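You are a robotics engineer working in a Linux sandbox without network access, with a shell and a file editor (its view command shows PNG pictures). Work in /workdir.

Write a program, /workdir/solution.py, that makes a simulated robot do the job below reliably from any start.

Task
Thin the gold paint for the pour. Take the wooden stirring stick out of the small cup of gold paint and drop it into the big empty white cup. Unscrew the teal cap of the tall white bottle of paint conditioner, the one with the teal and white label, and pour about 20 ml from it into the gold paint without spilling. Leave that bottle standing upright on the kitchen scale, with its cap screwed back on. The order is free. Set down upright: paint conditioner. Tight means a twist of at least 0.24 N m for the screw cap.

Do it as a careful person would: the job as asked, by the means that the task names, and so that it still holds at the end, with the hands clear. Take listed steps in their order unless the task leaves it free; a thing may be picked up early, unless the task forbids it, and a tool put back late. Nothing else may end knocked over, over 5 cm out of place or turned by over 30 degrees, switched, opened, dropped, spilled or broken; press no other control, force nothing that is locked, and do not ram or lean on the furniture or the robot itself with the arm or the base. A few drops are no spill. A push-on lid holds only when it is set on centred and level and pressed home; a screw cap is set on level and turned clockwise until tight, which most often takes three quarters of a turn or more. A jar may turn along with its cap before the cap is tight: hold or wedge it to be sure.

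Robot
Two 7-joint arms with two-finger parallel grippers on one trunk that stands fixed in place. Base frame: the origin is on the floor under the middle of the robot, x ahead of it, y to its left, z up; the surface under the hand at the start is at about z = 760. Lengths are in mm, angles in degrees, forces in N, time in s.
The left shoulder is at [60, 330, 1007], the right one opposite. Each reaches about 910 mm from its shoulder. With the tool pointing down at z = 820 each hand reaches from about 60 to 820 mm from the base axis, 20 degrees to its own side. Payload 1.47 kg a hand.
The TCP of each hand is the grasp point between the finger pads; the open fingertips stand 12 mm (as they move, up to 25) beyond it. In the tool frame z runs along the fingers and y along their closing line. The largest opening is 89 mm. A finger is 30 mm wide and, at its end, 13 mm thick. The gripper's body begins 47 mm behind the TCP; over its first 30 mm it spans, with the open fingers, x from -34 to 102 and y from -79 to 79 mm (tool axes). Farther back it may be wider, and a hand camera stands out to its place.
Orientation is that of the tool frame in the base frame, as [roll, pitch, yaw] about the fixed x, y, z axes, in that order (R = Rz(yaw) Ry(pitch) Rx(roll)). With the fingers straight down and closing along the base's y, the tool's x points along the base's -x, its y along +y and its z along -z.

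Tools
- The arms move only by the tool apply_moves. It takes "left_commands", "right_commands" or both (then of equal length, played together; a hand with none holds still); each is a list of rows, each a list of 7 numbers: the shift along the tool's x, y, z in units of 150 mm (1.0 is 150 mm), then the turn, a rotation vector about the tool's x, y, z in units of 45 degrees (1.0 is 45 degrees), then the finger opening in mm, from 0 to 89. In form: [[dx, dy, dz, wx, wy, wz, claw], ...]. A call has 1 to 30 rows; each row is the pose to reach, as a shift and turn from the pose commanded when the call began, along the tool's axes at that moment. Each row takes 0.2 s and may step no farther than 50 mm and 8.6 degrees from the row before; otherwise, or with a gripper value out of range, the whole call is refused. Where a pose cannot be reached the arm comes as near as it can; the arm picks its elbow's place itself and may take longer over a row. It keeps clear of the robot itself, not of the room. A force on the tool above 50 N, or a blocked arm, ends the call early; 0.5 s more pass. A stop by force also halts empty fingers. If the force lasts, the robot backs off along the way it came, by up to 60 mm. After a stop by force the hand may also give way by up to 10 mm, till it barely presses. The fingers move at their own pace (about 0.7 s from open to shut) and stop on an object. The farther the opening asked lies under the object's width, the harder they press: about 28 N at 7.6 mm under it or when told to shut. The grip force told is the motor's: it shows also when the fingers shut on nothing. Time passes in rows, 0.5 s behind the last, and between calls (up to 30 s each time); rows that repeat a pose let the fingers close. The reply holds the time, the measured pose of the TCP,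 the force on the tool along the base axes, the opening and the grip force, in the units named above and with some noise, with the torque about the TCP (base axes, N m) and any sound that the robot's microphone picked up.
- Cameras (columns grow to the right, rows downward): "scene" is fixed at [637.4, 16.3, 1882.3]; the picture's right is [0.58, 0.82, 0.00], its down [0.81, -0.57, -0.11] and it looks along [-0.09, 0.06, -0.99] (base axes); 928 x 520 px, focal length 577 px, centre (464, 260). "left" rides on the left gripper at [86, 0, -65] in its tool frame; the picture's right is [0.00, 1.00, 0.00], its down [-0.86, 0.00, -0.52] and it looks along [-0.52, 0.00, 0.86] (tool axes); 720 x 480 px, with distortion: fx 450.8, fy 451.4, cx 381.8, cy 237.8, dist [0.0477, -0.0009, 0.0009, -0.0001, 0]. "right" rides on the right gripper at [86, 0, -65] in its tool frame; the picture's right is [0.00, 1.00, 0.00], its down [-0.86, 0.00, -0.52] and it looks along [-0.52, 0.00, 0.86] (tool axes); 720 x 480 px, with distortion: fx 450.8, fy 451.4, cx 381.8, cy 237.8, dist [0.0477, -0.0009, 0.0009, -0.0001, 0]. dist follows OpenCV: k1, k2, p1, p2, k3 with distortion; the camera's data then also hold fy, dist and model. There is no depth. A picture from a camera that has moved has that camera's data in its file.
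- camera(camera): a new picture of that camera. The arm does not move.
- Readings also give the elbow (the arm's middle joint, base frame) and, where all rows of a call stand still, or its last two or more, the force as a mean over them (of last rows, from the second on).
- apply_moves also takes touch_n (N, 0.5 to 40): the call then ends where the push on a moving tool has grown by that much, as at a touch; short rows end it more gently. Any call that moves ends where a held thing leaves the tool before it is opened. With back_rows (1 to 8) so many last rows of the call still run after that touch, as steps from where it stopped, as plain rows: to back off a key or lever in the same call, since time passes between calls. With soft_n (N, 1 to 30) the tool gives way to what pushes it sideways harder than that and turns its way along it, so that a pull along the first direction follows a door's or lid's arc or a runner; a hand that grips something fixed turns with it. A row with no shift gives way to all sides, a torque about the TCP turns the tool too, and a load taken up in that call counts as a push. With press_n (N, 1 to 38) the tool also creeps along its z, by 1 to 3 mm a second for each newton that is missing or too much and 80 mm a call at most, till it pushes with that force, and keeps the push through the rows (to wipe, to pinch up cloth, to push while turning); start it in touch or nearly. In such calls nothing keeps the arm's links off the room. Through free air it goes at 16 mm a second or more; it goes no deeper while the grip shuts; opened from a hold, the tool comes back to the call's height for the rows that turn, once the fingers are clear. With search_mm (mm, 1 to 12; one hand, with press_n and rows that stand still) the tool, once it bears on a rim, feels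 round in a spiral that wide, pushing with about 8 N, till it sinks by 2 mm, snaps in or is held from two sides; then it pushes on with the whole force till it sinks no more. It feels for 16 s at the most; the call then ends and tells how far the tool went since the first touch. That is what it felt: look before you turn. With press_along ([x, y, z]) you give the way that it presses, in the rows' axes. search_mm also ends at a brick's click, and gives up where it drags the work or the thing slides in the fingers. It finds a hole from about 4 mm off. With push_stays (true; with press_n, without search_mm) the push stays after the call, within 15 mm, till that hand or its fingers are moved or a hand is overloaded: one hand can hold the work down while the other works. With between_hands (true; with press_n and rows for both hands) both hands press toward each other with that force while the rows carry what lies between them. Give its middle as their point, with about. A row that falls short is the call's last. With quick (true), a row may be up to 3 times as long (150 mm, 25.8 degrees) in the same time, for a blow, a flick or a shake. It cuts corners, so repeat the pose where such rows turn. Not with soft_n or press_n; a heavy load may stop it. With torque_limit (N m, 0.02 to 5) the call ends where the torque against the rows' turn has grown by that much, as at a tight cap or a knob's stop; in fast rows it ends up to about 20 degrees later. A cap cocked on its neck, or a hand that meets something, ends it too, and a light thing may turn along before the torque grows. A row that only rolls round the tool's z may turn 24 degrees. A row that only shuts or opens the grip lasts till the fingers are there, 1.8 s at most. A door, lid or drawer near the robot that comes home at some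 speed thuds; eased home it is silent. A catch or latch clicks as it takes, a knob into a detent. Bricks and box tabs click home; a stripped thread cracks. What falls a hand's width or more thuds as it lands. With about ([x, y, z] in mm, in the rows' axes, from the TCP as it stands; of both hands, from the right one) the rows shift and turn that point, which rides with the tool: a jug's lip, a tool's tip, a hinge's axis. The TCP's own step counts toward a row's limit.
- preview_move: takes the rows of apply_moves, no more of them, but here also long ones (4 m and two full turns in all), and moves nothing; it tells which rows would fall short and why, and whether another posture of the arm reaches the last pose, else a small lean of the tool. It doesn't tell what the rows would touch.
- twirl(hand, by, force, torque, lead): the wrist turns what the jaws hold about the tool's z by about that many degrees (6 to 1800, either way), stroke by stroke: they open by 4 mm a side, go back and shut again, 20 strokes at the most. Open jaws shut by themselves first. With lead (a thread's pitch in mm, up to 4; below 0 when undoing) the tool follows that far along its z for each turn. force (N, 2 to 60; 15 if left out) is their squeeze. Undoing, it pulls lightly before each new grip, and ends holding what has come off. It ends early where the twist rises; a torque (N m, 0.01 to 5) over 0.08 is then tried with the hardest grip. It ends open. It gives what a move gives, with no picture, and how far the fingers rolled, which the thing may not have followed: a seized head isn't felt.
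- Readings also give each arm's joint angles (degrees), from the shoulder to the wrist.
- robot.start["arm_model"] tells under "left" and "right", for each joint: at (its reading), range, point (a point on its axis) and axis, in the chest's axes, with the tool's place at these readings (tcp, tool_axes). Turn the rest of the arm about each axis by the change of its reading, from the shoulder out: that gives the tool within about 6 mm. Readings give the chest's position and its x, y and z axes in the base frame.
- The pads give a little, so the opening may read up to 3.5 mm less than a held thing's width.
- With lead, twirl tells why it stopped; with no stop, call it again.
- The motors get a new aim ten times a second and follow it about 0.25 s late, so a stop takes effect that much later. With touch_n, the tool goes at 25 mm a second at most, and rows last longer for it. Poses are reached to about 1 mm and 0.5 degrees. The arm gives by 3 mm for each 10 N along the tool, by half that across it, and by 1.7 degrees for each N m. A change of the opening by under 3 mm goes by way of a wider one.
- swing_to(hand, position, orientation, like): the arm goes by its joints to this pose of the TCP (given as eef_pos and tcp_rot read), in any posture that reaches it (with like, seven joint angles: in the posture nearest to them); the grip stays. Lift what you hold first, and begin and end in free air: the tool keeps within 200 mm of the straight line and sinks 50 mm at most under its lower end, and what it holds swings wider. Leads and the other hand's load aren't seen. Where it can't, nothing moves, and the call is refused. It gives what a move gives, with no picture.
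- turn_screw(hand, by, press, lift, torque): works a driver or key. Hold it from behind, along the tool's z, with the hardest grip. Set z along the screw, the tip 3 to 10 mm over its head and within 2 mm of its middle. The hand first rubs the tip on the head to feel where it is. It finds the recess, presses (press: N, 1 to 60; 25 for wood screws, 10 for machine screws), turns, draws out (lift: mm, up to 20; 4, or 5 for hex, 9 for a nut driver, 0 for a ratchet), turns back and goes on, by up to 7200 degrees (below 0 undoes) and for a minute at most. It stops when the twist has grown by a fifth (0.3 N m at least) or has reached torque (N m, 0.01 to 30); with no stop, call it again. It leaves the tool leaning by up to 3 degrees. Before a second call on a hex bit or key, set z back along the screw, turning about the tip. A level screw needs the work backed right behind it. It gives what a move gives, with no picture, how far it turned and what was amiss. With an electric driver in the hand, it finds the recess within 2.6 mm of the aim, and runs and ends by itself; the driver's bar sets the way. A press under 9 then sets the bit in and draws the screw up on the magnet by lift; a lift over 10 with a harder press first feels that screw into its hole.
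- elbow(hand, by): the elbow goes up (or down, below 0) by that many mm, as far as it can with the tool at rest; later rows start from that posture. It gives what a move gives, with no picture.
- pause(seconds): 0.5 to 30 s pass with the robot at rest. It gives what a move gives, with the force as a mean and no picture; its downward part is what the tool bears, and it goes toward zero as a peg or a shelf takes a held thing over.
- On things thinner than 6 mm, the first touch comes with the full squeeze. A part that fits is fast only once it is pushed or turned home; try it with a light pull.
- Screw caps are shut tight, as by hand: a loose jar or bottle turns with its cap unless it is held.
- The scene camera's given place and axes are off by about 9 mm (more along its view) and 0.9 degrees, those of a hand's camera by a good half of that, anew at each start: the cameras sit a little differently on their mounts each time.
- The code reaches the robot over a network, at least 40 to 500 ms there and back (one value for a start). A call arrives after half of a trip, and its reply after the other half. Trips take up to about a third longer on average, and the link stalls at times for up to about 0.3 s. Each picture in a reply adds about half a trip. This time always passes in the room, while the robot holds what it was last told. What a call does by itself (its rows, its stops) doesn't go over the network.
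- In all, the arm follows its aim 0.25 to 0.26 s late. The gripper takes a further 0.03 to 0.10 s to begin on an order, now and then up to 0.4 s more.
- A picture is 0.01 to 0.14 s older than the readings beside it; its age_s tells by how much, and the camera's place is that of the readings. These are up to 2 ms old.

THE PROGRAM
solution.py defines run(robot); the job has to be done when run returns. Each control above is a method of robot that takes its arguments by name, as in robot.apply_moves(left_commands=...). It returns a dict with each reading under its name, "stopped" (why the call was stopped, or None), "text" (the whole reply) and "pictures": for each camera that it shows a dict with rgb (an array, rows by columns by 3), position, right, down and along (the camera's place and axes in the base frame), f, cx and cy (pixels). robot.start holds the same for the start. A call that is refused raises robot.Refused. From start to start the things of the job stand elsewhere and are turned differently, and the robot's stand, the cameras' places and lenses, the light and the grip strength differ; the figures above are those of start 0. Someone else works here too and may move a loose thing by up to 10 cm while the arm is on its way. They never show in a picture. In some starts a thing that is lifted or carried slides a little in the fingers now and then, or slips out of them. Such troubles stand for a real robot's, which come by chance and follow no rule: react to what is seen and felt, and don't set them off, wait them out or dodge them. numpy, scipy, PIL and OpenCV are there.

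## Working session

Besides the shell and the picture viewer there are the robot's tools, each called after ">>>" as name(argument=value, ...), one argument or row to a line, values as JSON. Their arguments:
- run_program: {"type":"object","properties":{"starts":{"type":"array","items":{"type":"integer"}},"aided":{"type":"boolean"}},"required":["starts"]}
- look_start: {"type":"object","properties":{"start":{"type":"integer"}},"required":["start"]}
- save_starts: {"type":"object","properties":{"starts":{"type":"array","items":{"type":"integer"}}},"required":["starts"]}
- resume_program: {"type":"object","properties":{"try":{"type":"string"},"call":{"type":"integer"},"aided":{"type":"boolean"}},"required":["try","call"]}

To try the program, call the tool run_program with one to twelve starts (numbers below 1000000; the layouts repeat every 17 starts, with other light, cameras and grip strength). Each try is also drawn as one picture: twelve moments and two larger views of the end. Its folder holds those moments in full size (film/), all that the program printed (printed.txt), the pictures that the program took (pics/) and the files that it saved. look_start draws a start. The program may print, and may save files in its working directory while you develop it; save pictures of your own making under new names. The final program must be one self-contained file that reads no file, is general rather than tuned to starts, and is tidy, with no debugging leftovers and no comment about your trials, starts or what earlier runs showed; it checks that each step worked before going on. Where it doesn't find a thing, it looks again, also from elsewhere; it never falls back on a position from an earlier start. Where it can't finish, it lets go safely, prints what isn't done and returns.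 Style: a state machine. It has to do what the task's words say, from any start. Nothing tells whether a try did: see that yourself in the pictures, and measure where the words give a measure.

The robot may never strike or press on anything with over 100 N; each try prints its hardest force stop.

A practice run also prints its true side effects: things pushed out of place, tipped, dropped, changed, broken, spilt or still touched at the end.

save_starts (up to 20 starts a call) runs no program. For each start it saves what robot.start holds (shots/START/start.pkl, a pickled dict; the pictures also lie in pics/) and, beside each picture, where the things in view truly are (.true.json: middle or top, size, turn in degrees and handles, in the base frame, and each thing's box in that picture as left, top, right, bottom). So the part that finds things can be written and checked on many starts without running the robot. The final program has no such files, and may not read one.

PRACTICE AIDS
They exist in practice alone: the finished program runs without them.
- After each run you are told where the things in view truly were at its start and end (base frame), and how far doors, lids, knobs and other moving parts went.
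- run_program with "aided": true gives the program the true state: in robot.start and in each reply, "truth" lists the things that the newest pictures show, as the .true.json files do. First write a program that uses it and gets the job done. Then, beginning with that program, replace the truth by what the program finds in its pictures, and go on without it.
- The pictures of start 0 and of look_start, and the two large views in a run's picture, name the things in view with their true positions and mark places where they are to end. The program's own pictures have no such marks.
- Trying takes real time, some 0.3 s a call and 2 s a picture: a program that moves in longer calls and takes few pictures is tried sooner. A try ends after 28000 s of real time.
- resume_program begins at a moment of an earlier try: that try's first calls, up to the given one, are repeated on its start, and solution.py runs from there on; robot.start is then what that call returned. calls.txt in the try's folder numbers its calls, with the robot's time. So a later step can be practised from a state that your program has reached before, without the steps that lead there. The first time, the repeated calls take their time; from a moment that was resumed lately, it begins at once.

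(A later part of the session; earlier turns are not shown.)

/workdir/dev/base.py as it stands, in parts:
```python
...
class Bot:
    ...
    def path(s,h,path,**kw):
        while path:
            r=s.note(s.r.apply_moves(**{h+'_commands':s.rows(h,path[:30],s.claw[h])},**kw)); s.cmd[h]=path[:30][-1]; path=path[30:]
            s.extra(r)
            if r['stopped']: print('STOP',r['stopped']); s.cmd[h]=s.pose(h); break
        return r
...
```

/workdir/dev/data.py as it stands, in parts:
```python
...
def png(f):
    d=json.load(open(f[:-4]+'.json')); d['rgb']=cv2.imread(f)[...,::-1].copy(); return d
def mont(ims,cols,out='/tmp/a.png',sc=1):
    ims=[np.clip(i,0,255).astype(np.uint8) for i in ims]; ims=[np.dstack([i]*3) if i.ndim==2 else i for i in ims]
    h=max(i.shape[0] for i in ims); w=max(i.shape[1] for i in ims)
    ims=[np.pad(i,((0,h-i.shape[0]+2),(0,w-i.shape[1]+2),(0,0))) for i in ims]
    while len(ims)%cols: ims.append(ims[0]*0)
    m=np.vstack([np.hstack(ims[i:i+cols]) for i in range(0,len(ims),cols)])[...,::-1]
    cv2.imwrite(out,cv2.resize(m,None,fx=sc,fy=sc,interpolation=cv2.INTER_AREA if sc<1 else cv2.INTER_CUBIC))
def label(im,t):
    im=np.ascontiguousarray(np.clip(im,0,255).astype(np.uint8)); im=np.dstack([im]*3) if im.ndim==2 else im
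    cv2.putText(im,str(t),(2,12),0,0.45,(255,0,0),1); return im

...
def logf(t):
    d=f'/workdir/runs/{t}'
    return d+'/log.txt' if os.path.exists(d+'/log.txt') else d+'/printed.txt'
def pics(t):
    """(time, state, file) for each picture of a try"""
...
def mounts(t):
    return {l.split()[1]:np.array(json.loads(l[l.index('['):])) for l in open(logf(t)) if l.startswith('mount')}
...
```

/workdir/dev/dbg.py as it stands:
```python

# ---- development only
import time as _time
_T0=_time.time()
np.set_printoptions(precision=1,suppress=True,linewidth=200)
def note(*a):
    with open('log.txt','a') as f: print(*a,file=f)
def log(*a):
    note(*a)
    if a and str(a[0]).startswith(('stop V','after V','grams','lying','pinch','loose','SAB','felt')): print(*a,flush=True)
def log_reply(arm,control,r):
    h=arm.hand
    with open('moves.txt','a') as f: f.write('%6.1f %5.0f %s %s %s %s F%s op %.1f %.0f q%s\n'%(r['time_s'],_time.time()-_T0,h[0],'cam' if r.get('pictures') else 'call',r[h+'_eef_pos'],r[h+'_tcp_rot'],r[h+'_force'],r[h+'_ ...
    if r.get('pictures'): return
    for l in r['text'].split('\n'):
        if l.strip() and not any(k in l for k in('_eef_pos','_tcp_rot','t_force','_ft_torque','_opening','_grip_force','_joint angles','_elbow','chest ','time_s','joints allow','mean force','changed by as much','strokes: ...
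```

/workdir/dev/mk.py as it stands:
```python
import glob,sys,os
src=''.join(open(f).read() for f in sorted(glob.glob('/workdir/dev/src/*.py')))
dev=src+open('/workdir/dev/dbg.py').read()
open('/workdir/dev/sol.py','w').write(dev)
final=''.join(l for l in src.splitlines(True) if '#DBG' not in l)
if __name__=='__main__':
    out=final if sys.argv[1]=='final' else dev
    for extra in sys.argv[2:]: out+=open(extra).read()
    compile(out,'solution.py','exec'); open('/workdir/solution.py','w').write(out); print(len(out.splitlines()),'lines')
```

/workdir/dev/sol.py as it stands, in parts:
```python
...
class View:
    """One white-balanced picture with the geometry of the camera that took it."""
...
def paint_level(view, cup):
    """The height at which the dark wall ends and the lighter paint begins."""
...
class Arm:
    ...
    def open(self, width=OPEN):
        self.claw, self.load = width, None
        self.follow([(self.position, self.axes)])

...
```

>>> run_program(
  starts=[100,101,102,103,106,107,111,112,113,114,115],
)

```text
start 100: the program ran to its end; ended at 154 s after 114 calls; force stops 0; side effects: none; picture: runs/021_start100/film.png
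truly, at the start (base frame, mm): gold stirring stick middle [860.0, 72.0, 852.0], turned -145.0 degrees; big cup middle [502.0, -198.0, 819.0], turned 81.0 degrees; paint conditioner bottle middle [403.0, 189.0, 869.0], turned 26.0 degrees; gold paint cup middle [874.0, 82.0, 829.0], turned -90.0 degrees; kitchen scale pan top [538.0, 20.0, 778.0], turned -90.0 degrees; screw cap middle [403.0, 189.0, 973.0], turned 26.0 degrees; kitchen scale tare button middle [434.0, -35.0, 779.0], slid to -0.0 (shut 0.0, open 2.0); kitchen scale middle [520.0, 20.0, 769.0], turned -90.0 degrees
truly, at the end (base frame, mm): gold stirring stick middle [832.0, 31.0, 801.0], turned -179.0 degrees; big cup middle [502.0, -198.0, 819.0], turned 81.0 degrees; paint conditioner bottle middle [403.0, 189.0, 869.0], turned 26.0 degrees; gold paint cup middle [874.0, 82.0, 829.0], turned -90.0 degrees; kitchen scale pan top [538.0, 20.0, 778.0], turned -90.0 degrees; screw cap middle [403.0, 189.0, 973.0], turned 26.0 degrees
truly, parts that move: kitchen scale tare button slides from 0 (shut) to 2 (open) mm: -0 at the start, -0 to -0 on the way, -0 at the end; gold paint flip lid turns from 0 (shut) to 150 (open) degrees: -0 at the start, -0 to -0 on the way, -0 at the end; hair dryer switch slides from 0 (shut) to 20 (open) mm: -0 at the start, -0 to -0 on the way, -0 at the end
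case 100
SAB drop stick [810.1  38.6 955. ]
take_stick: the stick slipped out of the fingers
lying (array([854.,  46., 778.]), array([-1.,  0., -0.])) 0.99494445
lying (array([843.,  33., 778.]), array([-1.,  0., -0.])) 0.99753124
lying (array([844.,  32., 778.]), array([-1.,  0., -0.])) 0.9974623
pick_up_stick: a place is out of the right arm's reach
lying (array([854.,  46., 778.]), array([-1.,  0., -0.])) 0.99476814
lying (array([843.,  33., 778.]), array([-1.,  0., -0.])) 0.99743205
lying (array([844.,  32., 778.]), array([-1.,  0., -0.])) 0.99752337
pick_up_stick: a place is out of the right arm's reach
lying (array([854.,  46., 778.]), array([-1.,  0., -0.])) 0.99471635
lying (array([843.,  33., 778.]), array([-1.,  0., -0.])) 0.9976703
lying (array([844.,  32., 778.]), array([-1.,  0., -0.])) 0.9975142
pick_up_stick: a place is out of the right arm's reach
lying (array([854.,  46., 778.]), array([-1.,  0., -0.])) 0.99472636
lying (array([843.,  33., 778.]), array([-1.,  0., -0.])) 0.99766284
lying (array([844.,  32., 778.]), array([-1.,  0., -0.])) 0.9975974
pick_up_stick: a place is out of the right arm's reach
lying (array([854.,  46., 778.]), array([-1.,  0., -0.])) 0.9946252
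lying (array([843.,  33., 778.]), array([-1.,  0., -0.])) 0.9977044
lying (array([844.,  32., 778.]), array([-1.,  0., -0.])) 0.9975327
pick_up_stick: a place is out of the right arm's reach
Giving up at the step 'pick_up_stick'.
Not done: stick in the big cup, 20 ml poured, bottle on the scale, cap screwed on.

start 101: the program ran to its end; ended at 832 s after 496 calls; force stops 0; side effects: none; picture: runs/021_start101/film.png
truly, at the start (base frame, mm): gold stirring stick middle [810.0, 22.0, 852.0], turned -145.0 degrees; big cup middle [480.0, -220.0, 819.0], turned -17.0 degrees; paint conditioner bottle middle [386.0, 250.0, 869.0], turned -62.0 degrees; gold paint cup middle [824.0, 32.0, 829.0], turned -90.0 degrees; kitchen scale pan top [488.0, -30.0, 778.0], turned -90.0 degrees; screw cap middle [386.0, 250.0, 973.0], turned -62.0 degrees; kitchen scale tare button middle [384.0, -85.0, 779.0], slid to -0.0 (shut 0.0, open 2.0); kitchen scale middle [470.0, -30.0, 769.0], turned -90.0 degrees
truly, at the end (base frame, mm): gold stirring stick middle [495.0, -232.0, 818.0], turned 1.0 degrees; big cup middle [479.0, -220.0, 819.0], turned -16.0 degrees; paint conditioner bottle middle [490.0, -30.0, 887.0], turned -47.0 degrees; gold paint cup middle [824.0, 32.0, 829.0], turned -90.0 degrees; screw cap middle [490.0, -30.0, 991.0], turned 137.0 degrees; kitchen scale tare button middle [384.0, -85.0, 779.0], slid to -0.0 (shut 0.0, open 2.0); kitchen scale middle [470.0, -30.0, 769.0], turned -90.0 degrees
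truly, parts that move: kitchen scale tare button slides from 0 (shut) to 2 (open) mm: -0 at the start, -0 to -0 on the way, -0 at the end; gold paint flip lid turns from 0 (shut) to 150 (open) degrees: -0 at the start, -0 to -0 on the way, -0 at the end; hair dryer switch slides from 0 (shut) to 20 (open) mm: -0 at the start, -0 to -0 on the way, -0 at the end
case 101
SAB drop stick [ 347.6 -453.8 1116.3]
drop_stick: the stick slipped out of the fingers
lying (array([ 466., -404.,  778.]), array([ 0.9,  0.4, -0. ])) 0.9885863
lying (array([ 443., -411.,  778.]), array([ 0.9,  0.3, -0. ])) 0.9924893
lying (array([ 442., -412.,  778.]), array([ 0.9,  0.4, -0. ])) 0.9923907
pinch [ 457.6 -406.1  788.7] [-0.3 -0.4  1.3]
drop_stick: the big cup isn't where it was seen
drop_stick: the stick slipped out of the fingers
grams [624, 624]
stop V 16.5 r 0.7 period 2.0 rem 0.6 after 10 s
after V 18.1
grams [613, 613]
stop V 20.6 r 0.0 period 1.0 rem -1.1 after 0 s
after V 18.9
grams [612, 612]
stop V 21.4 r 0.0 period 1.0 rem -1.6 after 0 s
after V 20.6
grams [610, 610]
stop V 24.4 r 0.0 period 1.0 rem -3.2 after 0 s
after V 24.4
grams [606, 606]
felt in [-0.2 -0.   0.4]
grams [610, 610]
Done, with 18 ml poured.

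start 102: the program ran to its end; ended at 151 s after 95 calls; force stops 0; side effects: none; picture: runs/021_start102/film.png
truly, at the start (base frame, mm): gold stirring stick middle [860.0, 72.0, 852.0], turned -145.0 degrees; big cup middle [385.0, -171.0, 819.0], turned 158.0 degrees; paint conditioner bottle middle [485.0, 176.0, 869.0], turned 9.0 degrees; gold paint cup middle [874.0, 82.0, 829.0], turned -90.0 degrees; kitchen scale pan top [538.0, 20.0, 778.0], turned -90.0 degrees; screw cap middle [485.0, 176.0, 973.0], turned 9.0 degrees; kitchen scale tare button middle [434.0, -35.0, 779.0], slid to -0.0 (shut 0.0, open 2.0)
truly, at the end (base frame, mm): gold stirring stick middle [557.0, -110.0, 761.0], turned -154.0 degrees; big cup middle [385.0, -171.0, 819.0], turned 158.0 degrees; paint conditioner bottle middle [485.0, 176.0, 869.0], turned 9.0 degrees; gold paint cup middle [874.0, 82.0, 829.0], turned -90.0 degrees; kitchen scale pan top [538.0, 22.0, 778.0], turned -89.0 degrees; screw cap middle [485.0, 176.0, 973.0], turned 9.0 degrees
truly, parts that move: kitchen scale tare button slides from 0 (shut) to 2 (open) mm: -0 at the start, -0 to -0 on the way, -0 at the end; gold paint flip lid turns from 0 (shut) to 150 (open) degrees: -0 at the start, -0 to -0 on the way, -0 at the end; hair dryer switch slides from 0 (shut) to 20 (open) mm: -0 at the start, -0 to -0 on the way, -0 at the end
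case 102
SAB drop stick [ 614.4  -66.  1056.2]
drop_stick: the stick slipped out of the fingers
lying (array([ 568., -132.,  778.]), array([-0.9, -0.4, -0. ])) 0.9920363
lying (array([ 561., -109.,  778.]), array([-0.9, -0.4, -0. ])) 0.99390084
lying (array([ 562., -108.,  778.]), array([-0.9, -0.4, -0. ])) 0.9941763
pinch [577.3 -99.  788.6] [ 0.  -0.5  0.5]
drop_stick: the right arm fell short of a pose
drop_stick: the right arm fell short of a pose
drop_stick: the right arm fell short of a pose
drop_stick: the right arm fell short of a pose
Giving up at the step 'drop_stick'.
Not done: stick in the big cup, 20 ml poured, bottle on the scale, cap screwed on.

start 103: the program ran to its end; ended at 154 s after 116 calls; force stops 0; side effects: none; picture: runs/021_start103/film.png
truly, at the start (base frame, mm): gold stirring stick middle [810.0, 22.0, 852.0], turned -145.0 degrees; big cup middle [419.0, -191.0, 819.0], turned 103.0 degrees; paint conditioner bottle middle [375.0, 363.0, 869.0], turned 2.0 degrees; gold paint cup middle [824.0, 32.0, 829.0], turned -90.0 degrees; kitchen scale pan top [488.0, -30.0, 778.0], turned -90.0 degrees; screw cap middle [375.0, 363.0, 973.0], turned 2.0 degrees; kitchen scale tare button middle [384.0, -85.0, 779.0], slid to -0.0 (shut 0.0, open 2.0); kitchen scale middle [470.0, -30.0, 769.0], turned -90.0 degrees
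truly, at the end (base frame, mm): gold stirring stick middle [498.0, -166.0, 761.0], turned -148.0 degrees; big cup middle [418.0, -191.0, 819.0], turned 103.0 degrees; paint conditioner bottle middle [375.0, 363.0, 869.0], turned 2.0 degrees; gold paint cup middle [824.0, 32.0, 829.0], turned -90.0 degrees; kitchen scale pan top [488.0, -30.0, 778.0], turned -90.0 degrees; screw cap middle [375.0, 363.0, 973.0], turned 2.0 degrees; small cup middle [615.0, -525.0, 789.0], turned -90.0 degrees
truly, parts that move: kitchen scale tare button slides from 0 (shut) to 2 (open) mm: -0 at the start, -0 to -0 on the way, -0 at the end; gold paint flip lid turns from 0 (shut) to 150 (open) degrees: -0 at the start, -0 to -0 on the way, -0 at the end; hair dryer switch slides from 0 (shut) to 20 (open) mm: -0 at the start, -0 to -0 on the way, -0 at the end
case 103
SAB drop stick [ 520.7 -132.  1064. ]
drop_stick: the stick slipped out of the fingers
lying (array([ 508., -148.,  778.]), array([-0.8, -0.5, -0. ])) 0.9929738
lying (array([ 501., -165.,  778.]), array([-0.8, -0.5, -0. ])) 0.9944543
lying (array([ 502., -164.,  778.]), array([-0.8, -0.5, -0. ])) 0.99481153
pick_up_stick: a place is out of the right arm's reach
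lying (array([ 508., -148.,  778.]), array([-0.8, -0.5, -0. ])) 0.99265635
lying (array([ 501., -165.,  778.]), array([-0.8, -0.5, -0. ])) 0.9947811
lying (array([ 502., -164.,  778.]), array([-0.8, -0.5, -0. ])) 0.99437225
pick_up_stick: a place is out of the right arm's reach
lying (array([ 508., -148.,  778.]), array([-0.8, -0.5, -0. ])) 0.9928438
lying (array([ 503., -163.,  778.]), array([-0.8, -0.5, -0. ])) 0.9947453
lying (array([ 502., -164.,  778.]), array([-0.8, -0.5, -0. ])) 0.9947905
pick_up_stick: a place is out of the right arm's reach
lying (array([ 508., -148.,  778.]), array([-0.8, -0.5, -0. ])) 0.9926432
lying (array([ 501., -165.,  778.]), array([-0.8, -0.5, -0. ])) 0.9942718
lying (array([ 502., -164.,  778.]), array([-0.8, -0.5, -0. ])) 0.994499
pick_up_stick: a place is out of the right arm's reach
lying (array([ 508., -148.,  778.]), array([-0.8, -0.5, -0. ])) 0.9926414
lying (array([ 501., -165.,  778.]), array([-0.8, -0.5, -0. ])) 0.9947057
lying (array([ 502., -164.,  778.]), array([-0.8, -0.5, -0. ])) 0.99462336
pick_up_stick: a place is out of the right arm's reach
Giving up at the step 'pick_up_stick'.
Not done: stick in the big cup, 20 ml poured, bottle on the scale, cap screwed on.

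start 106: the program ran to its end; ended at 819 s after 445 calls; force stops 0; side effects: none; picture: runs/021_start106/film.png
truly, at the start (base frame, mm): gold stirring stick middle [810.0, 22.0, 852.0], turned -145.0 degrees; big cup middle [557.0, -330.0, 819.0], turned -179.0 degrees; paint conditioner bottle middle [375.0, 260.0, 869.0], turned -146.0 degrees; gold paint cup middle [824.0, 32.0, 829.0], turned -90.0 degrees; kitchen scale pan top [488.0, -30.0, 778.0], turned -90.0 degrees; screw cap middle [375.0, 260.0, 973.0], turned -146.0 degrees; kitchen scale tare button middle [384.0, -85.0, 779.0], slid to -0.0 (shut 0.0, open 2.0); kitchen scale middle [470.0, -30.0, 769.0], turned -90.0 degrees
truly, at the end (base frame, mm): big cup middle [557.0, -330.0, 819.0], turned -179.0 degrees; paint conditioner bottle middle [489.0, -31.0, 887.0], turned -137.0 degrees; gold paint cup middle [823.0, 33.0, 829.0], turned -88.0 degrees; screw cap middle [489.0, -31.0, 991.0], turned -143.0 degrees; kitchen scale tare button middle [384.0, -85.0, 779.0], slid to -0.0 (shut 0.0, open 2.0); kitchen scale middle [470.0, -30.0, 769.0], turned -90.0 degrees
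truly, parts that move: kitchen scale tare button slides from 0 (shut) to 2 (open) mm: -0 at the start, -0 to -0 on the way, -0 at the end; gold paint flip lid turns from 0 (shut) to 150 (open) degrees: -0 at the start, -0 to -0 on the way, -0 at the end; hair dryer switch slides from 0 (shut) to 20 (open) mm: -0 at the start, -0 to -0 on the way, -0 at the end
case 106
set_on_scale: the bottle slipped out of the fingers
grams [624, 624]
SAB drop bottle [629.9  92.3 971.9]
carry_to_paint: the bottle slipped out of the fingers
recover_bottle: the bottle isn't where it was seen
grams [623, 623]
stop V 2.1 r 0.3 period 2.3 rem 16.3 after 47 s
after V 0.0
grams [620, 620]
stop V 21.4 r 1.9 period 2.7 rem -2.6 after 27 s
after V 21.1
grams [599, 599]
felt in [ 0.1 -1.4 -3. ]
grams [603, 603]
Not done: 20 ml poured.

start 107: the program ran to its end; ended at 479 s after 277 calls; force stops 0; side effects: none; picture: runs/021_start107/film.png
truly, at the start (base frame, mm): gold stirring stick middle [760.0, 22.0, 852.0], turned -145.0 degrees; big cup middle [438.0, -271.0, 819.0], turned 146.0 degrees; paint conditioner bottle middle [339.0, 156.0, 869.0], turned -44.0 degrees; gold paint cup middle [774.0, 32.0, 829.0], turned -90.0 degrees; kitchen scale pan top [438.0, -30.0, 778.0], turned -90.0 degrees; screw cap middle [339.0, 156.0, 973.0], turned -44.0 degrees; kitchen scale tare button middle [334.0, -85.0, 779.0], slid to -0.0 (shut 0.0, open 2.0); kitchen scale middle [420.0, -30.0, 769.0], turned -90.0 degrees
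truly, at the end (base frame, mm): gold stirring stick middle [417.0, -272.0, 819.0], turned -173.0 degrees; big cup middle [438.0, -271.0, 819.0], turned 146.0 degrees; paint conditioner bottle middle [437.0, -28.0, 887.0], turned -18.0 degrees; gold paint cup middle [773.0, 32.0, 829.0], turned -90.0 degrees; screw cap middle [437.0, -28.0, 991.0], turned 134.0 degrees; kitchen scale tare button middle [334.0, -85.0, 779.0], slid to -0.0 (shut 0.0, open 2.0); kitchen scale middle [420.0, -30.0, 769.0], turned -90.0 degrees
truly, parts that move: kitchen scale tare button slides from 0 (shut) to 2 (open) mm: -0 at the start, -0 to -0 on the way, -0 at the end; gold paint flip lid turns from 0 (shut) to 150 (open) degrees: -0 at the start, -0 to -0 on the way, -0 at the end; hair dryer switch slides from 0 (shut) to 20 (open) mm: -0 at the start, -0 to -0 on the way, -0 at the end
case 107
SAB drop cap [ 438.6  -31.7 1037.6]
put_cap_down: the cap slipped out of the fingers
grams [624, 624]
stop V 15.8 r 0.7 period 1.8 rem 1.0 after 11 s
after V 21.0
grams [602, 602]
felt in [ 0.1 -0.7 -0. ]
grams [606, 606]
Done, with 22 ml poured.

start 111: the program ran to its end; ended at 370 s after 241 calls; force stops 0; side effects: none; picture: runs/021_start111/film.png
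truly, at the start (base frame, mm): gold stirring stick middle [810.0, 72.0, 852.0], turned -145.0 degrees; big cup middle [428.0, -185.0, 819.0], turned 82.0 degrees; paint conditioner bottle middle [403.0, 320.0, 869.0], turned -78.0 degrees; gold paint cup middle [824.0, 82.0, 829.0], turned -90.0 degrees; kitchen scale pan top [488.0, 20.0, 778.0], turned -90.0 degrees; screw cap middle [403.0, 320.0, 973.0], turned -78.0 degrees; kitchen scale tare button middle [384.0, -35.0, 779.0], slid to -0.0 (shut 0.0, open 2.0); kitchen scale middle [470.0, 20.0, 769.0], turned -90.0 degrees
truly, at the end (base frame, mm): gold stirring stick middle [425.0, -186.0, 821.0], turned -179.0 degrees; big cup middle [428.0, -185.0, 819.0], turned 82.0 degrees; paint conditioner bottle middle [793.0, 217.0, 909.0], turned -45.0 degrees; gold paint cup middle [834.0, 71.0, 829.0], turned -92.0 degrees; kitchen scale pan top [488.0, 20.0, 778.0], turned -90.0 degrees; hair dryer middle [709.0, 457.0, 784.0], turned -50.0 degrees; small cup middle [615.0, -475.0, 789.0], turned -90.0 degrees
truly, parts that move: kitchen scale tare button slides from 0 (shut) to 2 (open) mm: -0 at the start, -0 to -0 on the way, -0 at the end; gold paint flip lid turns from 0 (shut) to 150 (open) degrees: -0 at the start, -0 to -0 on the way, -0 at the end; hair dryer switch slides from 0 (shut) to 20 (open) mm: -0 at the start, -0 to -0 on the way, -0 at the end
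case 111
grams [624, 624]
stop V 16.4 r 1.6 period 1.8 rem 0.9 after 22 s
after V 21.3
SAB drop bottle [810.  206.9 972.6]
stand_up: the bottle slipped out of the fingers
recover_bottle: the bottle isn't where it was seen
recover_bottle: the bottle isn't where it was seen
recover_bottle: the bottle isn't where it was seen
recover_bottle: the bottle isn't where it was seen
recover_bottle: the bottle isn't where it was seen
Giving up at the step 'recover_bottle'.
Not done: 20 ml poured, cap screwed on, bottle on the scale.

start 112: the program ran to its end; ended at 124 s after 86 calls; force stops 0; side effects: none; picture: runs/021_start112/film.png
truly, at the start (base frame, mm): gold stirring stick middle [810.0, 22.0, 852.0], turned -145.0 degrees; big cup middle [470.0, -286.0, 819.0], turned -24.0 degrees; paint conditioner bottle middle [417.0, 395.0, 869.0], turned 119.0 degrees; gold paint cup middle [824.0, 32.0, 829.0], turned -90.0 degrees; kitchen scale pan top [488.0, -30.0, 778.0], turned -90.0 degrees; screw cap middle [417.0, 395.0, 973.0], turned 119.0 degrees; small cup middle [615.0, -525.0, 789.0], turned -90.0 degrees; small cup middle [650.0, -610.0, 789.0], turned -90.0 degrees; black paint cup middle [680.0, -425.0, 789.0], turned -90.0 degrees
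truly, at the end (base frame, mm): big cup middle [470.0, -286.0, 819.0], turned -24.0 degrees; paint conditioner bottle middle [417.0, 395.0, 869.0], turned 119.0 degrees; gold paint cup middle [824.0, 32.0, 829.0], turned -90.0 degrees; kitchen scale pan top [488.0, -30.0, 778.0], turned -90.0 degrees; screw cap middle [417.0, 395.0, 973.0], turned 119.0 degrees; small cup middle [615.0, -525.0, 789.0], turned -90.0 degrees
truly, parts that move: kitchen scale tare button slides from 0 (shut) to 2 (open) mm: -0 at the start, -0 to -0 on the way, -0 at the end; gold paint flip lid turns from 0 (shut) to 150 (open) degrees: -0 at the start, -0 to -0 on the way, -0 at the end; hair dryer switch slides from 0 (shut) to 20 (open) mm: -0 at the start, -0 to -0 on the way, -0 at the end
case 112
SAB drop stick [ 395.  -397.8 1102.1]
drop_stick: the stick slipped out of the fingers
lying None 0.24578767
pick_up_stick: the stick isn't to be seen
lying None 0.24424946
pick_up_stick: the stick isn't to be seen
lying None 0.24819326
pick_up_stick: the stick isn't to be seen
lying None 0.25153512
pick_up_stick: the stick isn't to be seen
lying None 0.24968794
pick_up_stick: the stick isn't to be seen
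Giving up at the step 'pick_up_stick'.
Not done: stick in the big cup, 20 ml poured, bottle on the scale, cap screwed on.

start 113: the program ran to its end; ended at 162 s after 117 calls; force stops 0; side effects: none; picture: runs/021_start113/film.png
truly, at the start (base frame, mm): gold stirring stick middle [860.0, -28.0, 852.0], turned -145.0 degrees; big cup middle [628.0, -464.0, 819.0], turned -109.0 degrees; paint conditioner bottle middle [415.0, 273.0, 869.0], turned 79.0 degrees; gold paint cup middle [874.0, -18.0, 829.0], turned -90.0 degrees; kitchen scale pan top [538.0, -80.0, 778.0], turned -90.0 degrees; screw cap middle [415.0, 273.0, 973.0], turned 79.0 degrees; kitchen scale tare button middle [434.0, -135.0, 779.0], slid to -0.0 (shut 0.0, open 2.0); kitchen scale middle [520.0, -80.0, 769.0], turned -90.0 degrees
truly, at the end (base frame, mm): gold stirring stick middle [627.0, -370.0, 761.0], turned -138.0 degrees; big cup middle [628.0, -464.0, 819.0], turned -109.0 degrees; paint conditioner bottle middle [415.0, 273.0, 869.0], turned 79.0 degrees; gold paint cup middle [874.0, -18.0, 829.0], turned -90.0 degrees; kitchen scale pan top [538.0, -80.0, 778.0], turned -90.0 degrees; screw cap middle [415.0, 273.0, 973.0], turned 79.0 degrees
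truly, parts that move: kitchen scale tare button slides from 0 (shut) to 2 (open) mm: -0 at the start, -0 to -0 on the way, -0 at the end; gold paint flip lid turns from 0 (shut) to 150 (open) degrees: -0 at the start, -0 to -0 on the way, -0 at the end; hair dryer switch slides from 0 (shut) to 20 (open) mm: -0 at the start, -0 to -0 on the way, -0 at the end
case 113
SAB drop stick [ 690.4 -335.  1066.7]
drop_stick: the stick slipped out of the fingers
lying (array([ 644., -350.,  778.]), array([-0.7, -0.7, -0. ])) 0.97910106
lying (array([ 629., -367.,  778.]), array([-0.8, -0.6, -0. ])) 0.9937315
lying (array([ 628., -366.,  778.]), array([-0.7, -0.7, -0. ])) 0.99341494
pick_up_stick: a place is out of the right arm's reach
lying (array([ 644., -350.,  778.]), array([-0.7, -0.7, -0. ])) 0.9785115
lying (array([ 629., -367.,  778.]), array([-0.7, -0.7, -0. ])) 0.9938979
lying (array([ 628., -368.,  778.]), array([-0.7, -0.7, -0. ])) 0.99342203
pick_up_stick: a place is out of the right arm's reach
lying (array([ 644., -350.,  778.]), array([-0.7, -0.7, -0. ])) 0.9775299
lying (array([ 629., -367.,  778.]), array([-0.8, -0.6, -0. ])) 0.99425
lying (array([ 628., -366.,  778.]), array([-0.7, -0.7, -0. ])) 0.9939875
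pick_up_stick: a place is out of the right arm's reach
lying (array([ 644., -350.,  778.]), array([-0.7, -0.7, -0. ])) 0.9804106
lying (array([ 629., -367.,  778.]), array([-0.8, -0.6, -0. ])) 0.99380016
lying (array([ 628., -366.,  778.]), array([-0.7, -0.7, -0. ])) 0.99303114
pick_up_stick: a place is out of the right arm's reach
lying (array([ 644., -350.,  778.]), array([-0.7, -0.7, -0. ])) 0.9792437
lying (array([ 629., -367.,  778.]), array([-0.7, -0.7, -0. ])) 0.99400467
lying (array([ 628., -366.,  778.]), array([-0.7, -0.7, -0. ])) 0.99321705
pick_up_stick: a place is out of the right arm's reach
Giving up at the step 'pick_up_stick'.
Not done: stick in the big cup, 20 ml poured, bottle on the scale, cap screwed on.

start 114: the program ran to its end; ended at 491 s after 303 calls; force stops 0; side effects: none; picture: runs/021_start114/film.png
truly, at the start (base frame, mm): gold stirring stick middle [860.0, 22.0, 852.0], turned -145.0 degrees; big cup middle [484.0, -251.0, 819.0], turned -134.0 degrees; paint conditioner bottle middle [545.0, 171.0, 869.0], turned 127.0 degrees; gold paint cup middle [874.0, 32.0, 829.0], turned -90.0 degrees; kitchen scale pan top [538.0, -30.0, 778.0], turned -90.0 degrees; screw cap middle [545.0, 171.0, 973.0], turned 127.0 degrees; kitchen scale tare button middle [434.0, -85.0, 779.0], slid to -0.0 (shut 0.0, open 2.0)
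truly, at the end (base frame, mm): gold stirring stick middle [501.0, -247.0, 817.0], turned 12.0 degrees; big cup middle [484.0, -251.0, 819.0], turned -134.0 degrees; paint conditioner bottle middle [537.0, -28.0, 887.0], turned 146.0 degrees; gold paint cup middle [874.0, 32.0, 829.0], turned -90.0 degrees; screw cap middle [537.0, -28.0, 991.0], turned 149.0 degrees; kitchen scale tare button middle [434.0, -85.0, 779.0], slid to -0.0 (shut 0.0, open 2.0); kitchen scale middle [520.0, -30.0, 769.0], turned -90.0 degrees
truly, parts that move: kitchen scale tare button slides from 0 (shut) to 2 (open) mm: -0 at the start, -0 to -0 on the way, -0 at the end; gold paint flip lid turns from 0 (shut) to 150 (open) degrees: -0 at the start, -0 to -0 on the way, -0 at the end; hair dryer switch slides from 0 (shut) to 20 (open) mm: -0 at the start, -0 to -0 on the way, -0 at the end
case 114
grams [624, 624]
stop V 20.1 r 1.1 period 1.5 rem -1.2 after 20 s
after V 21.1
grams [601, 601]
SAB drop cap [ 646.7 -187.3  837.3]
screw_on: the cap slipped out of the fingers
loose cap [ 648.2 -187.6  779. ]
screw_on: the cap didn't go onto the neck
grams [605, 605]
Done, with 23 ml poured.

start 115: the program ran to its end; ended at 535 s after 364 calls; force stops 0; side effects: none; picture: runs/021_start115/film.png
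truly, at the start (base frame, mm): gold stirring stick middle [810.0, -28.0, 852.0], turned -145.0 degrees; big cup middle [442.0, -358.0, 819.0], turned 25.0 degrees; paint conditioner bottle middle [378.0, 172.0, 869.0], turned -148.0 degrees; gold paint cup middle [824.0, -18.0, 829.0], turned -90.0 degrees; kitchen scale pan top [488.0, -80.0, 778.0], turned -90.0 degrees; screw cap middle [378.0, 172.0, 973.0], turned -148.0 degrees; kitchen scale tare button middle [384.0, -135.0, 779.0], slid to -0.0 (shut 0.0, open 2.0); kitchen scale middle [470.0, -80.0, 769.0], turned -90.0 degrees
truly, at the end (base frame, mm): gold stirring stick middle [439.0, -360.0, 821.0], turned 172.0 degrees; big cup middle [442.0, -358.0, 819.0], turned 25.0 degrees; paint conditioner bottle middle [489.0, -79.0, 887.0], turned -110.0 degrees; gold paint cup middle [824.0, -18.0, 829.0], turned -90.0 degrees; kitchen scale middle [470.0, -80.0, 769.0], turned -90.0 degrees; kitchen scale tare button middle [384.0, -135.0, 779.0], slid to -0.0 (shut 0.0, open 2.0); screw cap middle [607.0, -211.0, 770.0], turned 135.0 degrees
truly, parts that move: kitchen scale tare button slides from 0 (shut) to 2 (open) mm: -0 at the start, -0 to -0 on the way, -0 at the end; gold paint flip lid turns from 0 (shut) to 150 (open) degrees: -0 at the start, -0 to -0 on the way, -0 at the end; hair dryer switch slides from 0 (shut) to 20 (open) mm: -0 at the start, -0 to -0 on the way, -0 at the end
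case 115
SAB drop cap [ 575.8 -205.9 1080.7]
put_cap_down: the cap slipped out of the fingers
loose cap [ 612.2 -211.   784.3]
grams [624, 624]
stop V 16.2 r 1.7 period 1.6 rem 1.1 after 18 s
after V 14.9
grams [608, 608]
carry_to_paint: the bottle slipped out of the fingers
grams [608, 608]
stop V 17.4 r 0.0 period 1.0 rem 0.6 after 0 s
after V 18.4
grams [604, 604]
take_cap: the cap lies upside down
take_cap: the cap lies upside down
take_cap: the cap lies upside down
take_cap: the cap lies upside down
take_cap: the cap lies upside down
Giving up at the step 'take_cap'.
Not done: cap screwed on.
```

```bash
cd /workdir/runs; for t in 021_start101 021_start106 021_start107 021_start111 021_start115; do echo "## $t"; grep -E "^(gold|aim)" $t/log.txt | cut -c1-60; grep -E "^(dose|stop|after|grams)" $t/log.txt | sed -E 's/ \[.*//; s/dose t //; s/tilt [0-9.]+ is //' | tr '\n' '|'; echo; done; awk '$1>305 && $1<345' 021_start111/moves.txt | grep " l " | cut -c1-125 | tail -22
```

```text
## 021_start101
gold [825.9  32.2 858. ] level 831.5 stick (array([ 785.6,  
aim [825.6  32.2 858. ] [-96.6   3.3   0.1] 0.98532665
aim [825.7  32.1 858. ] [-97.2   3.7   0.7] 0.98497564
aim [825.7  32.2 858. ] [-97.1   3.5   1.3] 0.9852306
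aim [825.9  32.1 858. ] [-96.2   3.2   1.3] 0.9869157
grams|381.2 82.80 V 11.8 r 0.0 w 0.93 a 40|383.2 82.80 V 13.0 r 0.6 w 2.03 a 50|385.3 82.80 V 13.4 r 0.4 w 0.19 a 46|387.2 83.10 V 13.8 r 0.2 w 0.31 a 49|389.3 83.10 V 14.9 r 0.4 w 1.36 a 56|391.1 83.80 V 16.5 r 0.7 w 1.89 a 64|stop V 16.5 r 0.7 period 2.0 rem 0.6 after 10 s|after V 18.1|grams|486.3 82.50 V 20.6 r 0.0 w 2.40 a 79|stop V 20.6 r 0.0 period 1.0 rem -1.1 after 0 s|after V 18.9|grams|584.9 83.40 V 21.4 r 0.0 w 0.57 a 56|stop V 21.4 r 0.0 period 1.0 rem -1.6 after 0 s|after V 20.6|grams|685.2 83.90 V 24.4 r 0.0 w 3.01 a 94|stop V 24.4 r 0.0 period 1.0 rem -3.2 after 0 s|after V 24.4|grams|grams|
## 021_start106
gold [824.3  33.  858. ] level 832.0 stick (array([ 784.6,  
aim [823.  33. 858.] [-100.6    4.5   -1.8] 0.98261297
aim [823.   33.2 858. ] [-94.6   3.9  -3.2] 0.9820632
grams|grams|453.1 79.10 V -1.3 r 0.0 w 1.07 a 37|455.5 79.10 V -1.3 r 0.0 w 0.90 a 40|458.0 79.10 V -0.9 r 0.0 w 0.76 a 38|460.2 79.50 V -0.9 r 0.1 w 0.64 a 33|462.7 79.50 V -0.9 r 0.0 w 0.58 a 32|464.8 80.30 V -0.9 r 0.0 w 0.55 a 33|467.2 80.20 V -0.9 r 0.0 w 0.70 a 31|469.4 80.70 V -0.9 r 0.0 w 0.43 a 31|472.1 80.70 V -0.6 r 0.1 w 0.00 a 32|474.3 81.20 V -0.6 r 0.1 w 0.00 a 31|476.8 81.10 V -0.2 r 0.1 w 1.12 a 37|479.0 81.40 V -0.6 r 0.0 w 0.00 a 32|481.4 81.40 V -0.6 r 0.0 w 0.00 a 31|483.7 82.00 V -0.2 r 0.1 w 0.05 a 33|486.2 82.00 V -0.6 r 0.0 w 0.00 a 32|488.4 82.20 V -0.2 r 0.0 w 0.00 a 32|491.0 82.20 V -0.2 r 0.1 w 0.29 a 32|493.2 82.90 V 0.2 r 0.1 w 2.55 a 51|495.9 82.90 V 0.6 r 0.2 w 1.93 a 84|498.0 83.10 V 1.3 r 0.2 w 2.39 a 73|500.5 83.10 V 2.1 r 0.3 w 1.27 a 68|stop V 2.1 r 0.3 period 2.3 rem 16.3 after 47 s|after V 0.0|grams|627.8 82.80 V 3.3 r 0.0 w 1.58 a 54|630.2 82.80 V 3.6 r 0.2 w 2.25 a 78|632.7 82.80 V 3.6 r 0.1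 w 2.92 a 96|634.9 83.40 V 3.3 r 0.0 w 2.93 a 96|637.4 83.40 V 6.8 r 0.7 w 2.24 a 79|639.6 83.70 V 7.6 r 0.9 w 2.59 a 74|642.2 83.70 V 10.8 r 0.9 w 1.69 a 76|644.7 83.70 V 12.9 r 0.8 w 2.09 a 72|647.2 83.70 V 12.5 r 0.0 w 1.77 a 68|649.3 84.30 V 13.7 r 0.2 w 2.44 a 92|651.8 84.30 V 16.3 r 0.8 w 3.16 a 116|654.5 84.30 V 21.4 r 1.9 w 1.59 a 61|stop V 21.4 r 1.9 period 2.7 rem -2.6 after 27 s|after V 21.1|grams|grams|
## 021_start107
gold [773.7  32.3 858. ] level 831.75 stick (array([ 734. , 
aim [773.1  31.5 858. ] [-98.2   3.   -0.9] 0.9812738
grams|322.1 83.60 V 4.4 r 0.0 w 1.81 a 51|324.1 83.60 V 7.6 r 1.6 w 3.88 a 89|326.1 83.60 V 10.0 r 1.4 w 1.90 a 79|328.0 83.60 V 12.4 r 1.2 w 0.00 a 65|329.8 83.60 V 13.3 r 0.9 w 0.00 a 63|331.8 83.60 V 14.1 r 0.4 w 0.00 a 61|333.5 84.30 V 15.8 r 0.7 w 3.47 a 103|stop V 15.8 r 0.7 period 1.8 rem 1.0 after 11 s|after V 21.0|grams|grams|
## 021_start111
gold [823.5  82.4 858. ] level 831.875 stick (array([ 783.7,
aim [823.2  82.  858. ] [-98.    3.4  -1.2] 0.9847832
grams|280.8 82.60 V 0.8 r 0.0 w 0.00 a 14|282.8 82.60 V 0.0 r 0.0 w 0.00 a 29|284.6 82.60 V 1.1 r 0.1 w 0.00 a 43|286.3 83.10 V -0.7 r 0.0 w 0.09 a 39|288.1 83.10 V 2.7 r 0.4 w 0.72 a 46|289.7 83.50 V 2.7 r 0.8 w 0.49 a 33|291.7 83.50 V 3.8 r 0.3 w 0.26 a 40|293.2 84.20 V 6.6 r 1.1 w 2.23 a 64|295.1 84.20 V 10.2 r 1.9 w 0.99 a 72|297.0 84.20 V 10.6 r 1.1 w 0.00 a 50|298.9 84.20 V 10.6 r 0.1 w 0.00 a 51|300.6 84.80 V 12.3 r 0.4 w 3.36 a 92|302.5 84.80 V 16.4 r 1.6 w 1.51 a 78|stop V 16.4 r 1.6 period 1.8 rem 0.9 after 22 s|after V 21.3|
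## 021_start115
gold [825.8 -17.  858. ] level 831.5 stick (array([ 785.9,  
aim [825.6 -17.3 858. ] [-94.8   3.7   0.7] 0.9876116
aim [825.8 -17.5 858. ] [-95.3   3.8   0.6] 0.9865869
grams|283.5 82.30 V 3.6 r 0.0 w 1.51 a 45|285.2 82.30 V 3.6 r 0.0 w 0.00 a 37|286.9 82.30 V 3.6 r 0.0 w 0.00 a 37|288.3 82.90 V 3.6 r 0.0 w 1.17 a 47|290.0 82.90 V 4.4 r 0.1 w 2.57 a 57|291.5 83.30 V 5.6 r 0.4 w 1.59 a 71|293.2 83.30 V 8.0 r 0.9 w 2.46 a 64|294.9 83.30 V 8.8 r 0.9 w 1.56 a 60|296.6 83.30 V 8.8 r 0.2 w 1.46 a 59|298.0 84.00 V 10.0 r 0.4 w 2.76 a 94|299.7 83.90 V 14.9 r 1.2 w 3.09 a 89|301.3 83.90 V 16.2 r 1.7 w 1.40 a 64|stop V 16.2 r 1.7 period 1.6 rem 1.1 after 18 s|after V 14.9|grams|grams|452.2 84.20 V 17.4 r 0.0 w 2.71 a 84|stop V 17.4 r 0.0 period 1.0 rem 0.6 after 0 s|after V 18.4|grams|
 310.0   844 l call [875.1, 169.6, 973.8] [105.1, 89.7, 75.0] F[-0.7, 0.1, -6.4] op 83.8 28 q[17, 50, -16, 75, 146, 44, 38]
 311.4   849 l call [842.0, 187.3, 973.6] [106.0, 89.6, 75.9] F[0.1, -0.7, -5.8] op 83.8 28 q[17, 43, -15, 87, 147, 48, 34]
 312.8   851 l call [810.0, 206.9, 972.6] [-13.6, 89.8, -43.7] F[0.3, 0.5, -5.5] op 83.8 28 q[16, 37, -15, 97, 146, 53, 32]
 314.7   863 l call [810.1, 207.0, 971.9] [-16.2, 89.8, -46.3] F[-0.3, -0.3, -0.4] op 88.8 0 q[16, 37, -15, 97, 146, 53, 32]
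 316.5   873 l call [810.3, 206.9, 972.0] [-16.9, 89.8, -47.0] F[-0.6, -0.8, -1.2] op 88.8 0 q[16, 37, -15, 97, 146, 53, 32]
 318.0   885 l call [810.5, 206.7, 972.4] [15.0, 89.7, -15.2] F[0.7, -1.1, 0.7] op 82.8 28 q[16, 37, -15, 97, 146, 53, 32]
 319.2   894 l call [777.2, 225.8, 972.0] [36.7, 89.8, 6.7] F[2.3, -1.0, -0.1] op 82.8 28 q[16, 32, -18, 106, 145, 57, 31]
 320.5   899 l call [777.2, 225.5, 972.0] [49.0, 89.8, 19.0] F[0.9, -0.2, -0.5] op 82.8 28 q[16, 32, -18, 106, 146, 57, 31]
 323.5   911 l call [777.3, 225.3, 972.1] [62.9, 89.8, 32.9] F[0.2, -0.2, 0.5] op 88.9 0 q[16, 32, -18, 106, 146, 57, 31]
 325.3   918 l call [777.3, 225.3, 972.1] [64.6, 89.8, 34.6] F[0.6, 0.0, 0.4] op 88.9 0 q[16, 32, -18, 106, 146, 57, 31]
 327.9   925 l call [717.2, 261.1, 973.6] [-154.1, 89.7, 176.0] F[0.1, 0.8, -0.2] op 88.9 0 q[14, 22, -19, 121, 142, 62, 29]
 330.7   928 l call [717.5, 261.2, 927.4] [45.8, 89.8, 15.8] F[0.1, -0.5, -0.3] op 88.9 0 q[13, 28, -18, 121, 144, 68, 25]
 332.0   930 l call [717.5, 261.1, 927.6] [44.9, 89.8, 15.0] F[0.6, -0.6, 0.1] op 88.9 0 q[13, 28, -18, 121, 144, 68, 25]
 333.5   933 l call [717.5, 261.1, 927.6] [45.4, 89.8, 15.5] F[0.8, 0.0, 0.3] op 88.9 0 q[13, 28, -18, 121, 144, 68, 25]
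 335.3   934 l call [717.5, 261.1, 927.6] [45.3, 89.8, 15.4] F[0.0, -1.3, -1.0] op 88.9 0 q[13, 28, -18, 121, 144, 68, 25]
 336.3   935 l call [716.4, 259.7, 927.6] [44.6, 89.8, 14.7] F[0.2, 0.0, -0.6] op 88.9 0 q[13, 28, -18, 121, 144, 68, 25]
 337.3   936 l call [716.4, 259.7, 927.7] [-149.8, 89.7, -179.8] F[-0.2, 0.6, 0.1] op 88.9 0 q[13, 28, -18, 121, 144, 67, 26]
 338.6   937 l call [716.4, 259.8, 927.6] [-152.9, 89.7, 177.1] F[-0.1, 0.0, -0.5] op 88.9 0 q[13, 28, -18, 121, 144, 67, 26]
 340.1   940 l call [716.4, 259.8, 927.7] [-152.7, 89.7, 177.4] F[-0.5, 0.3, 0.1] op 88.9 0 q[13, 28, -18, 121, 144, 67, 26]
 341.9   941 l call [716.4, 259.9, 927.7] [-152.8, 89.7, 177.2] F[0.3, 0.7, 0.5] op 88.9 0 q[13, 28, -18, 121, 144, 67, 26]
 342.9   942 l call [716.2, 261.2, 927.9] [-152.0, 89.7, 178.1] F[0.3, -0.1, 0.3] op 88.9 0 q[13, 28, -18, 121, 144, 67, 26]
 343.9   943 l call [716.4, 261.1, 927.8] [-32.3, 89.5, -62.7] F[-0.1, 0.8, -0.5] op 88.9 0 q[12, 28, -18, 121, 144, 69, 26]
```

```bash
cd /workdir/dev; cat > t27.py <<'E'
import mk
from sol import *
from data import *
ims=[]
for t in('021_start111','021_start106'):
    P=[x for x in pics(t) if x[1]=='recover_bottle']
    for tm,s,f in (P[:2] if '111' in t else P[-4:]): ims.append(label(cv2.resize(png(f)['rgb'],None,fx=.6,fy=.6,interpolation=cv2.INTER_AREA),t[9:]+' %.1f'%tm))
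mont(ims,3)
for t in sorted(os.path.basename(d) for d in glob.glob('/workdir/runs/019_*')+glob.glob('/workdir/runs/021_*')):
    L=open(logf(t)).read().split('\n')
    aims=[l for l in L if l.startswith('aim')]
    if not aims: continue
    cup=np.array(re.findall(r'\[([^\]]*)\]',aims[0])[0].split(),float)
    lev=[float(l.split('level')[1].split()[0]) for l in L if l.startswith('gold')]
    t0=[float(l.split()[2]) for l in L if l.startswith('dose')][0]
    P=[x for x in pics(t) if x[0]<t0-1 and 'right' in x[2] and x[1] in('carry_to_paint','pour')][-14:]
    g=[l for l in L if l.startswith('grams')]; av=[l for l in L if l.startswith('after V')]
    print(t[4:],lev,np.array([paint_level(View(png(f),mounts(t)['right']),cup)-830 for _,_,f in P]),av[0])
E
python3 t27.py
```

```text
start0 [831.625] [1.8 1.2 1.5 2.  1.  1.  0.8 0.8 0.8 0.8 0.8 0.8 0.8 0.5] after V 18.6
start104 [832.0] [-0.8  0.  -0.5  2.   2.   2.   2.   2.   2.   2. ] after V 18.0
start105 [831.75] [-0.2 -0.5 -0.2  2.2  2.   2.   2.   2.   1.8  1.8] after V 18.4
start108 [831.75] [1.8 1.5 1.2 2.  1.2 1.2 1.  1.8 1.8 1.8 1.8 1.8] after V 18.8
start109 [831.125] [1.2 1.5 1.  1.  1.8 1.  1.  1.  0.8 1.  0.8 1.  1.  0.8] after V 19.4
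start110 [831.75] [2.  1.2 1.2 1.  1.  1.  1.  1.  1. ] after V 18.8
start200 [831.875] [2.2 1.2 1.2 1.  1.  1.  1.  1.  1.  1.  1.  0.8] after V 12.7
start201 [832.375] [1.5 2.2 1.5 1.5 2.2 1.2 1.2 1.  1.  1.  1.  1.  1.  1. ] after V 17.9
start202 [832.0] [1.2 1.8 1.2 1.2 2.  1.2 1.2 1.  1.  1.  1.2 1.  1.  1. ] after V 17.6
start203 [831.5] [1.8 1.2 1.2 1.  2.  2.  2.  2.  2.  2. ] after V 17.5
start204 [831.875] [1.2 1.2 1.2 1.2 1.8 1.2 1.2 1.  1.  1.  1.  1.  1.  0.5] after V 18.6
start205 [831.25] [-1.  -0.8 -0.5 -1.2 -0.8 -0.8  2.   1.8  1.8  1.8  1.8  1.8  1.8  0.8] after V 14.0
start101 [831.5] [-0.5  0.   0.2  2.   2.5  2.5  2.5  2.8  2.8  2.8  2.8  2.8  2.8] after V 18.1
start106 [832.0] [23.8  0.5  0.2 23.8  2.2  1.5  1.2  1.   0.2] after V 0.0
start107 [831.75] [1.5 0.5 0.5 0.5 2.8 2.5 2.5 2.8 2.8 2.5 2.5 2.5 2.5 2.5] after V 21.0
start111 [831.875] [1.8 1.2 1.2 1.  1.  1.  1.  1.  1.  1.  1.  1. ] after V 21.3
start114 [832.0] [-0.5  1.   1.2  1.   0.8  1.   1.   1.   1.   1.   1.   1.   0.8  1. ] after V 21.1
start115 [831.5] [2.  1.2 1.2 1.  1.8 1.5 2.5 2.5 2.5 2.5 2.5 2.5] after V 14.9
```

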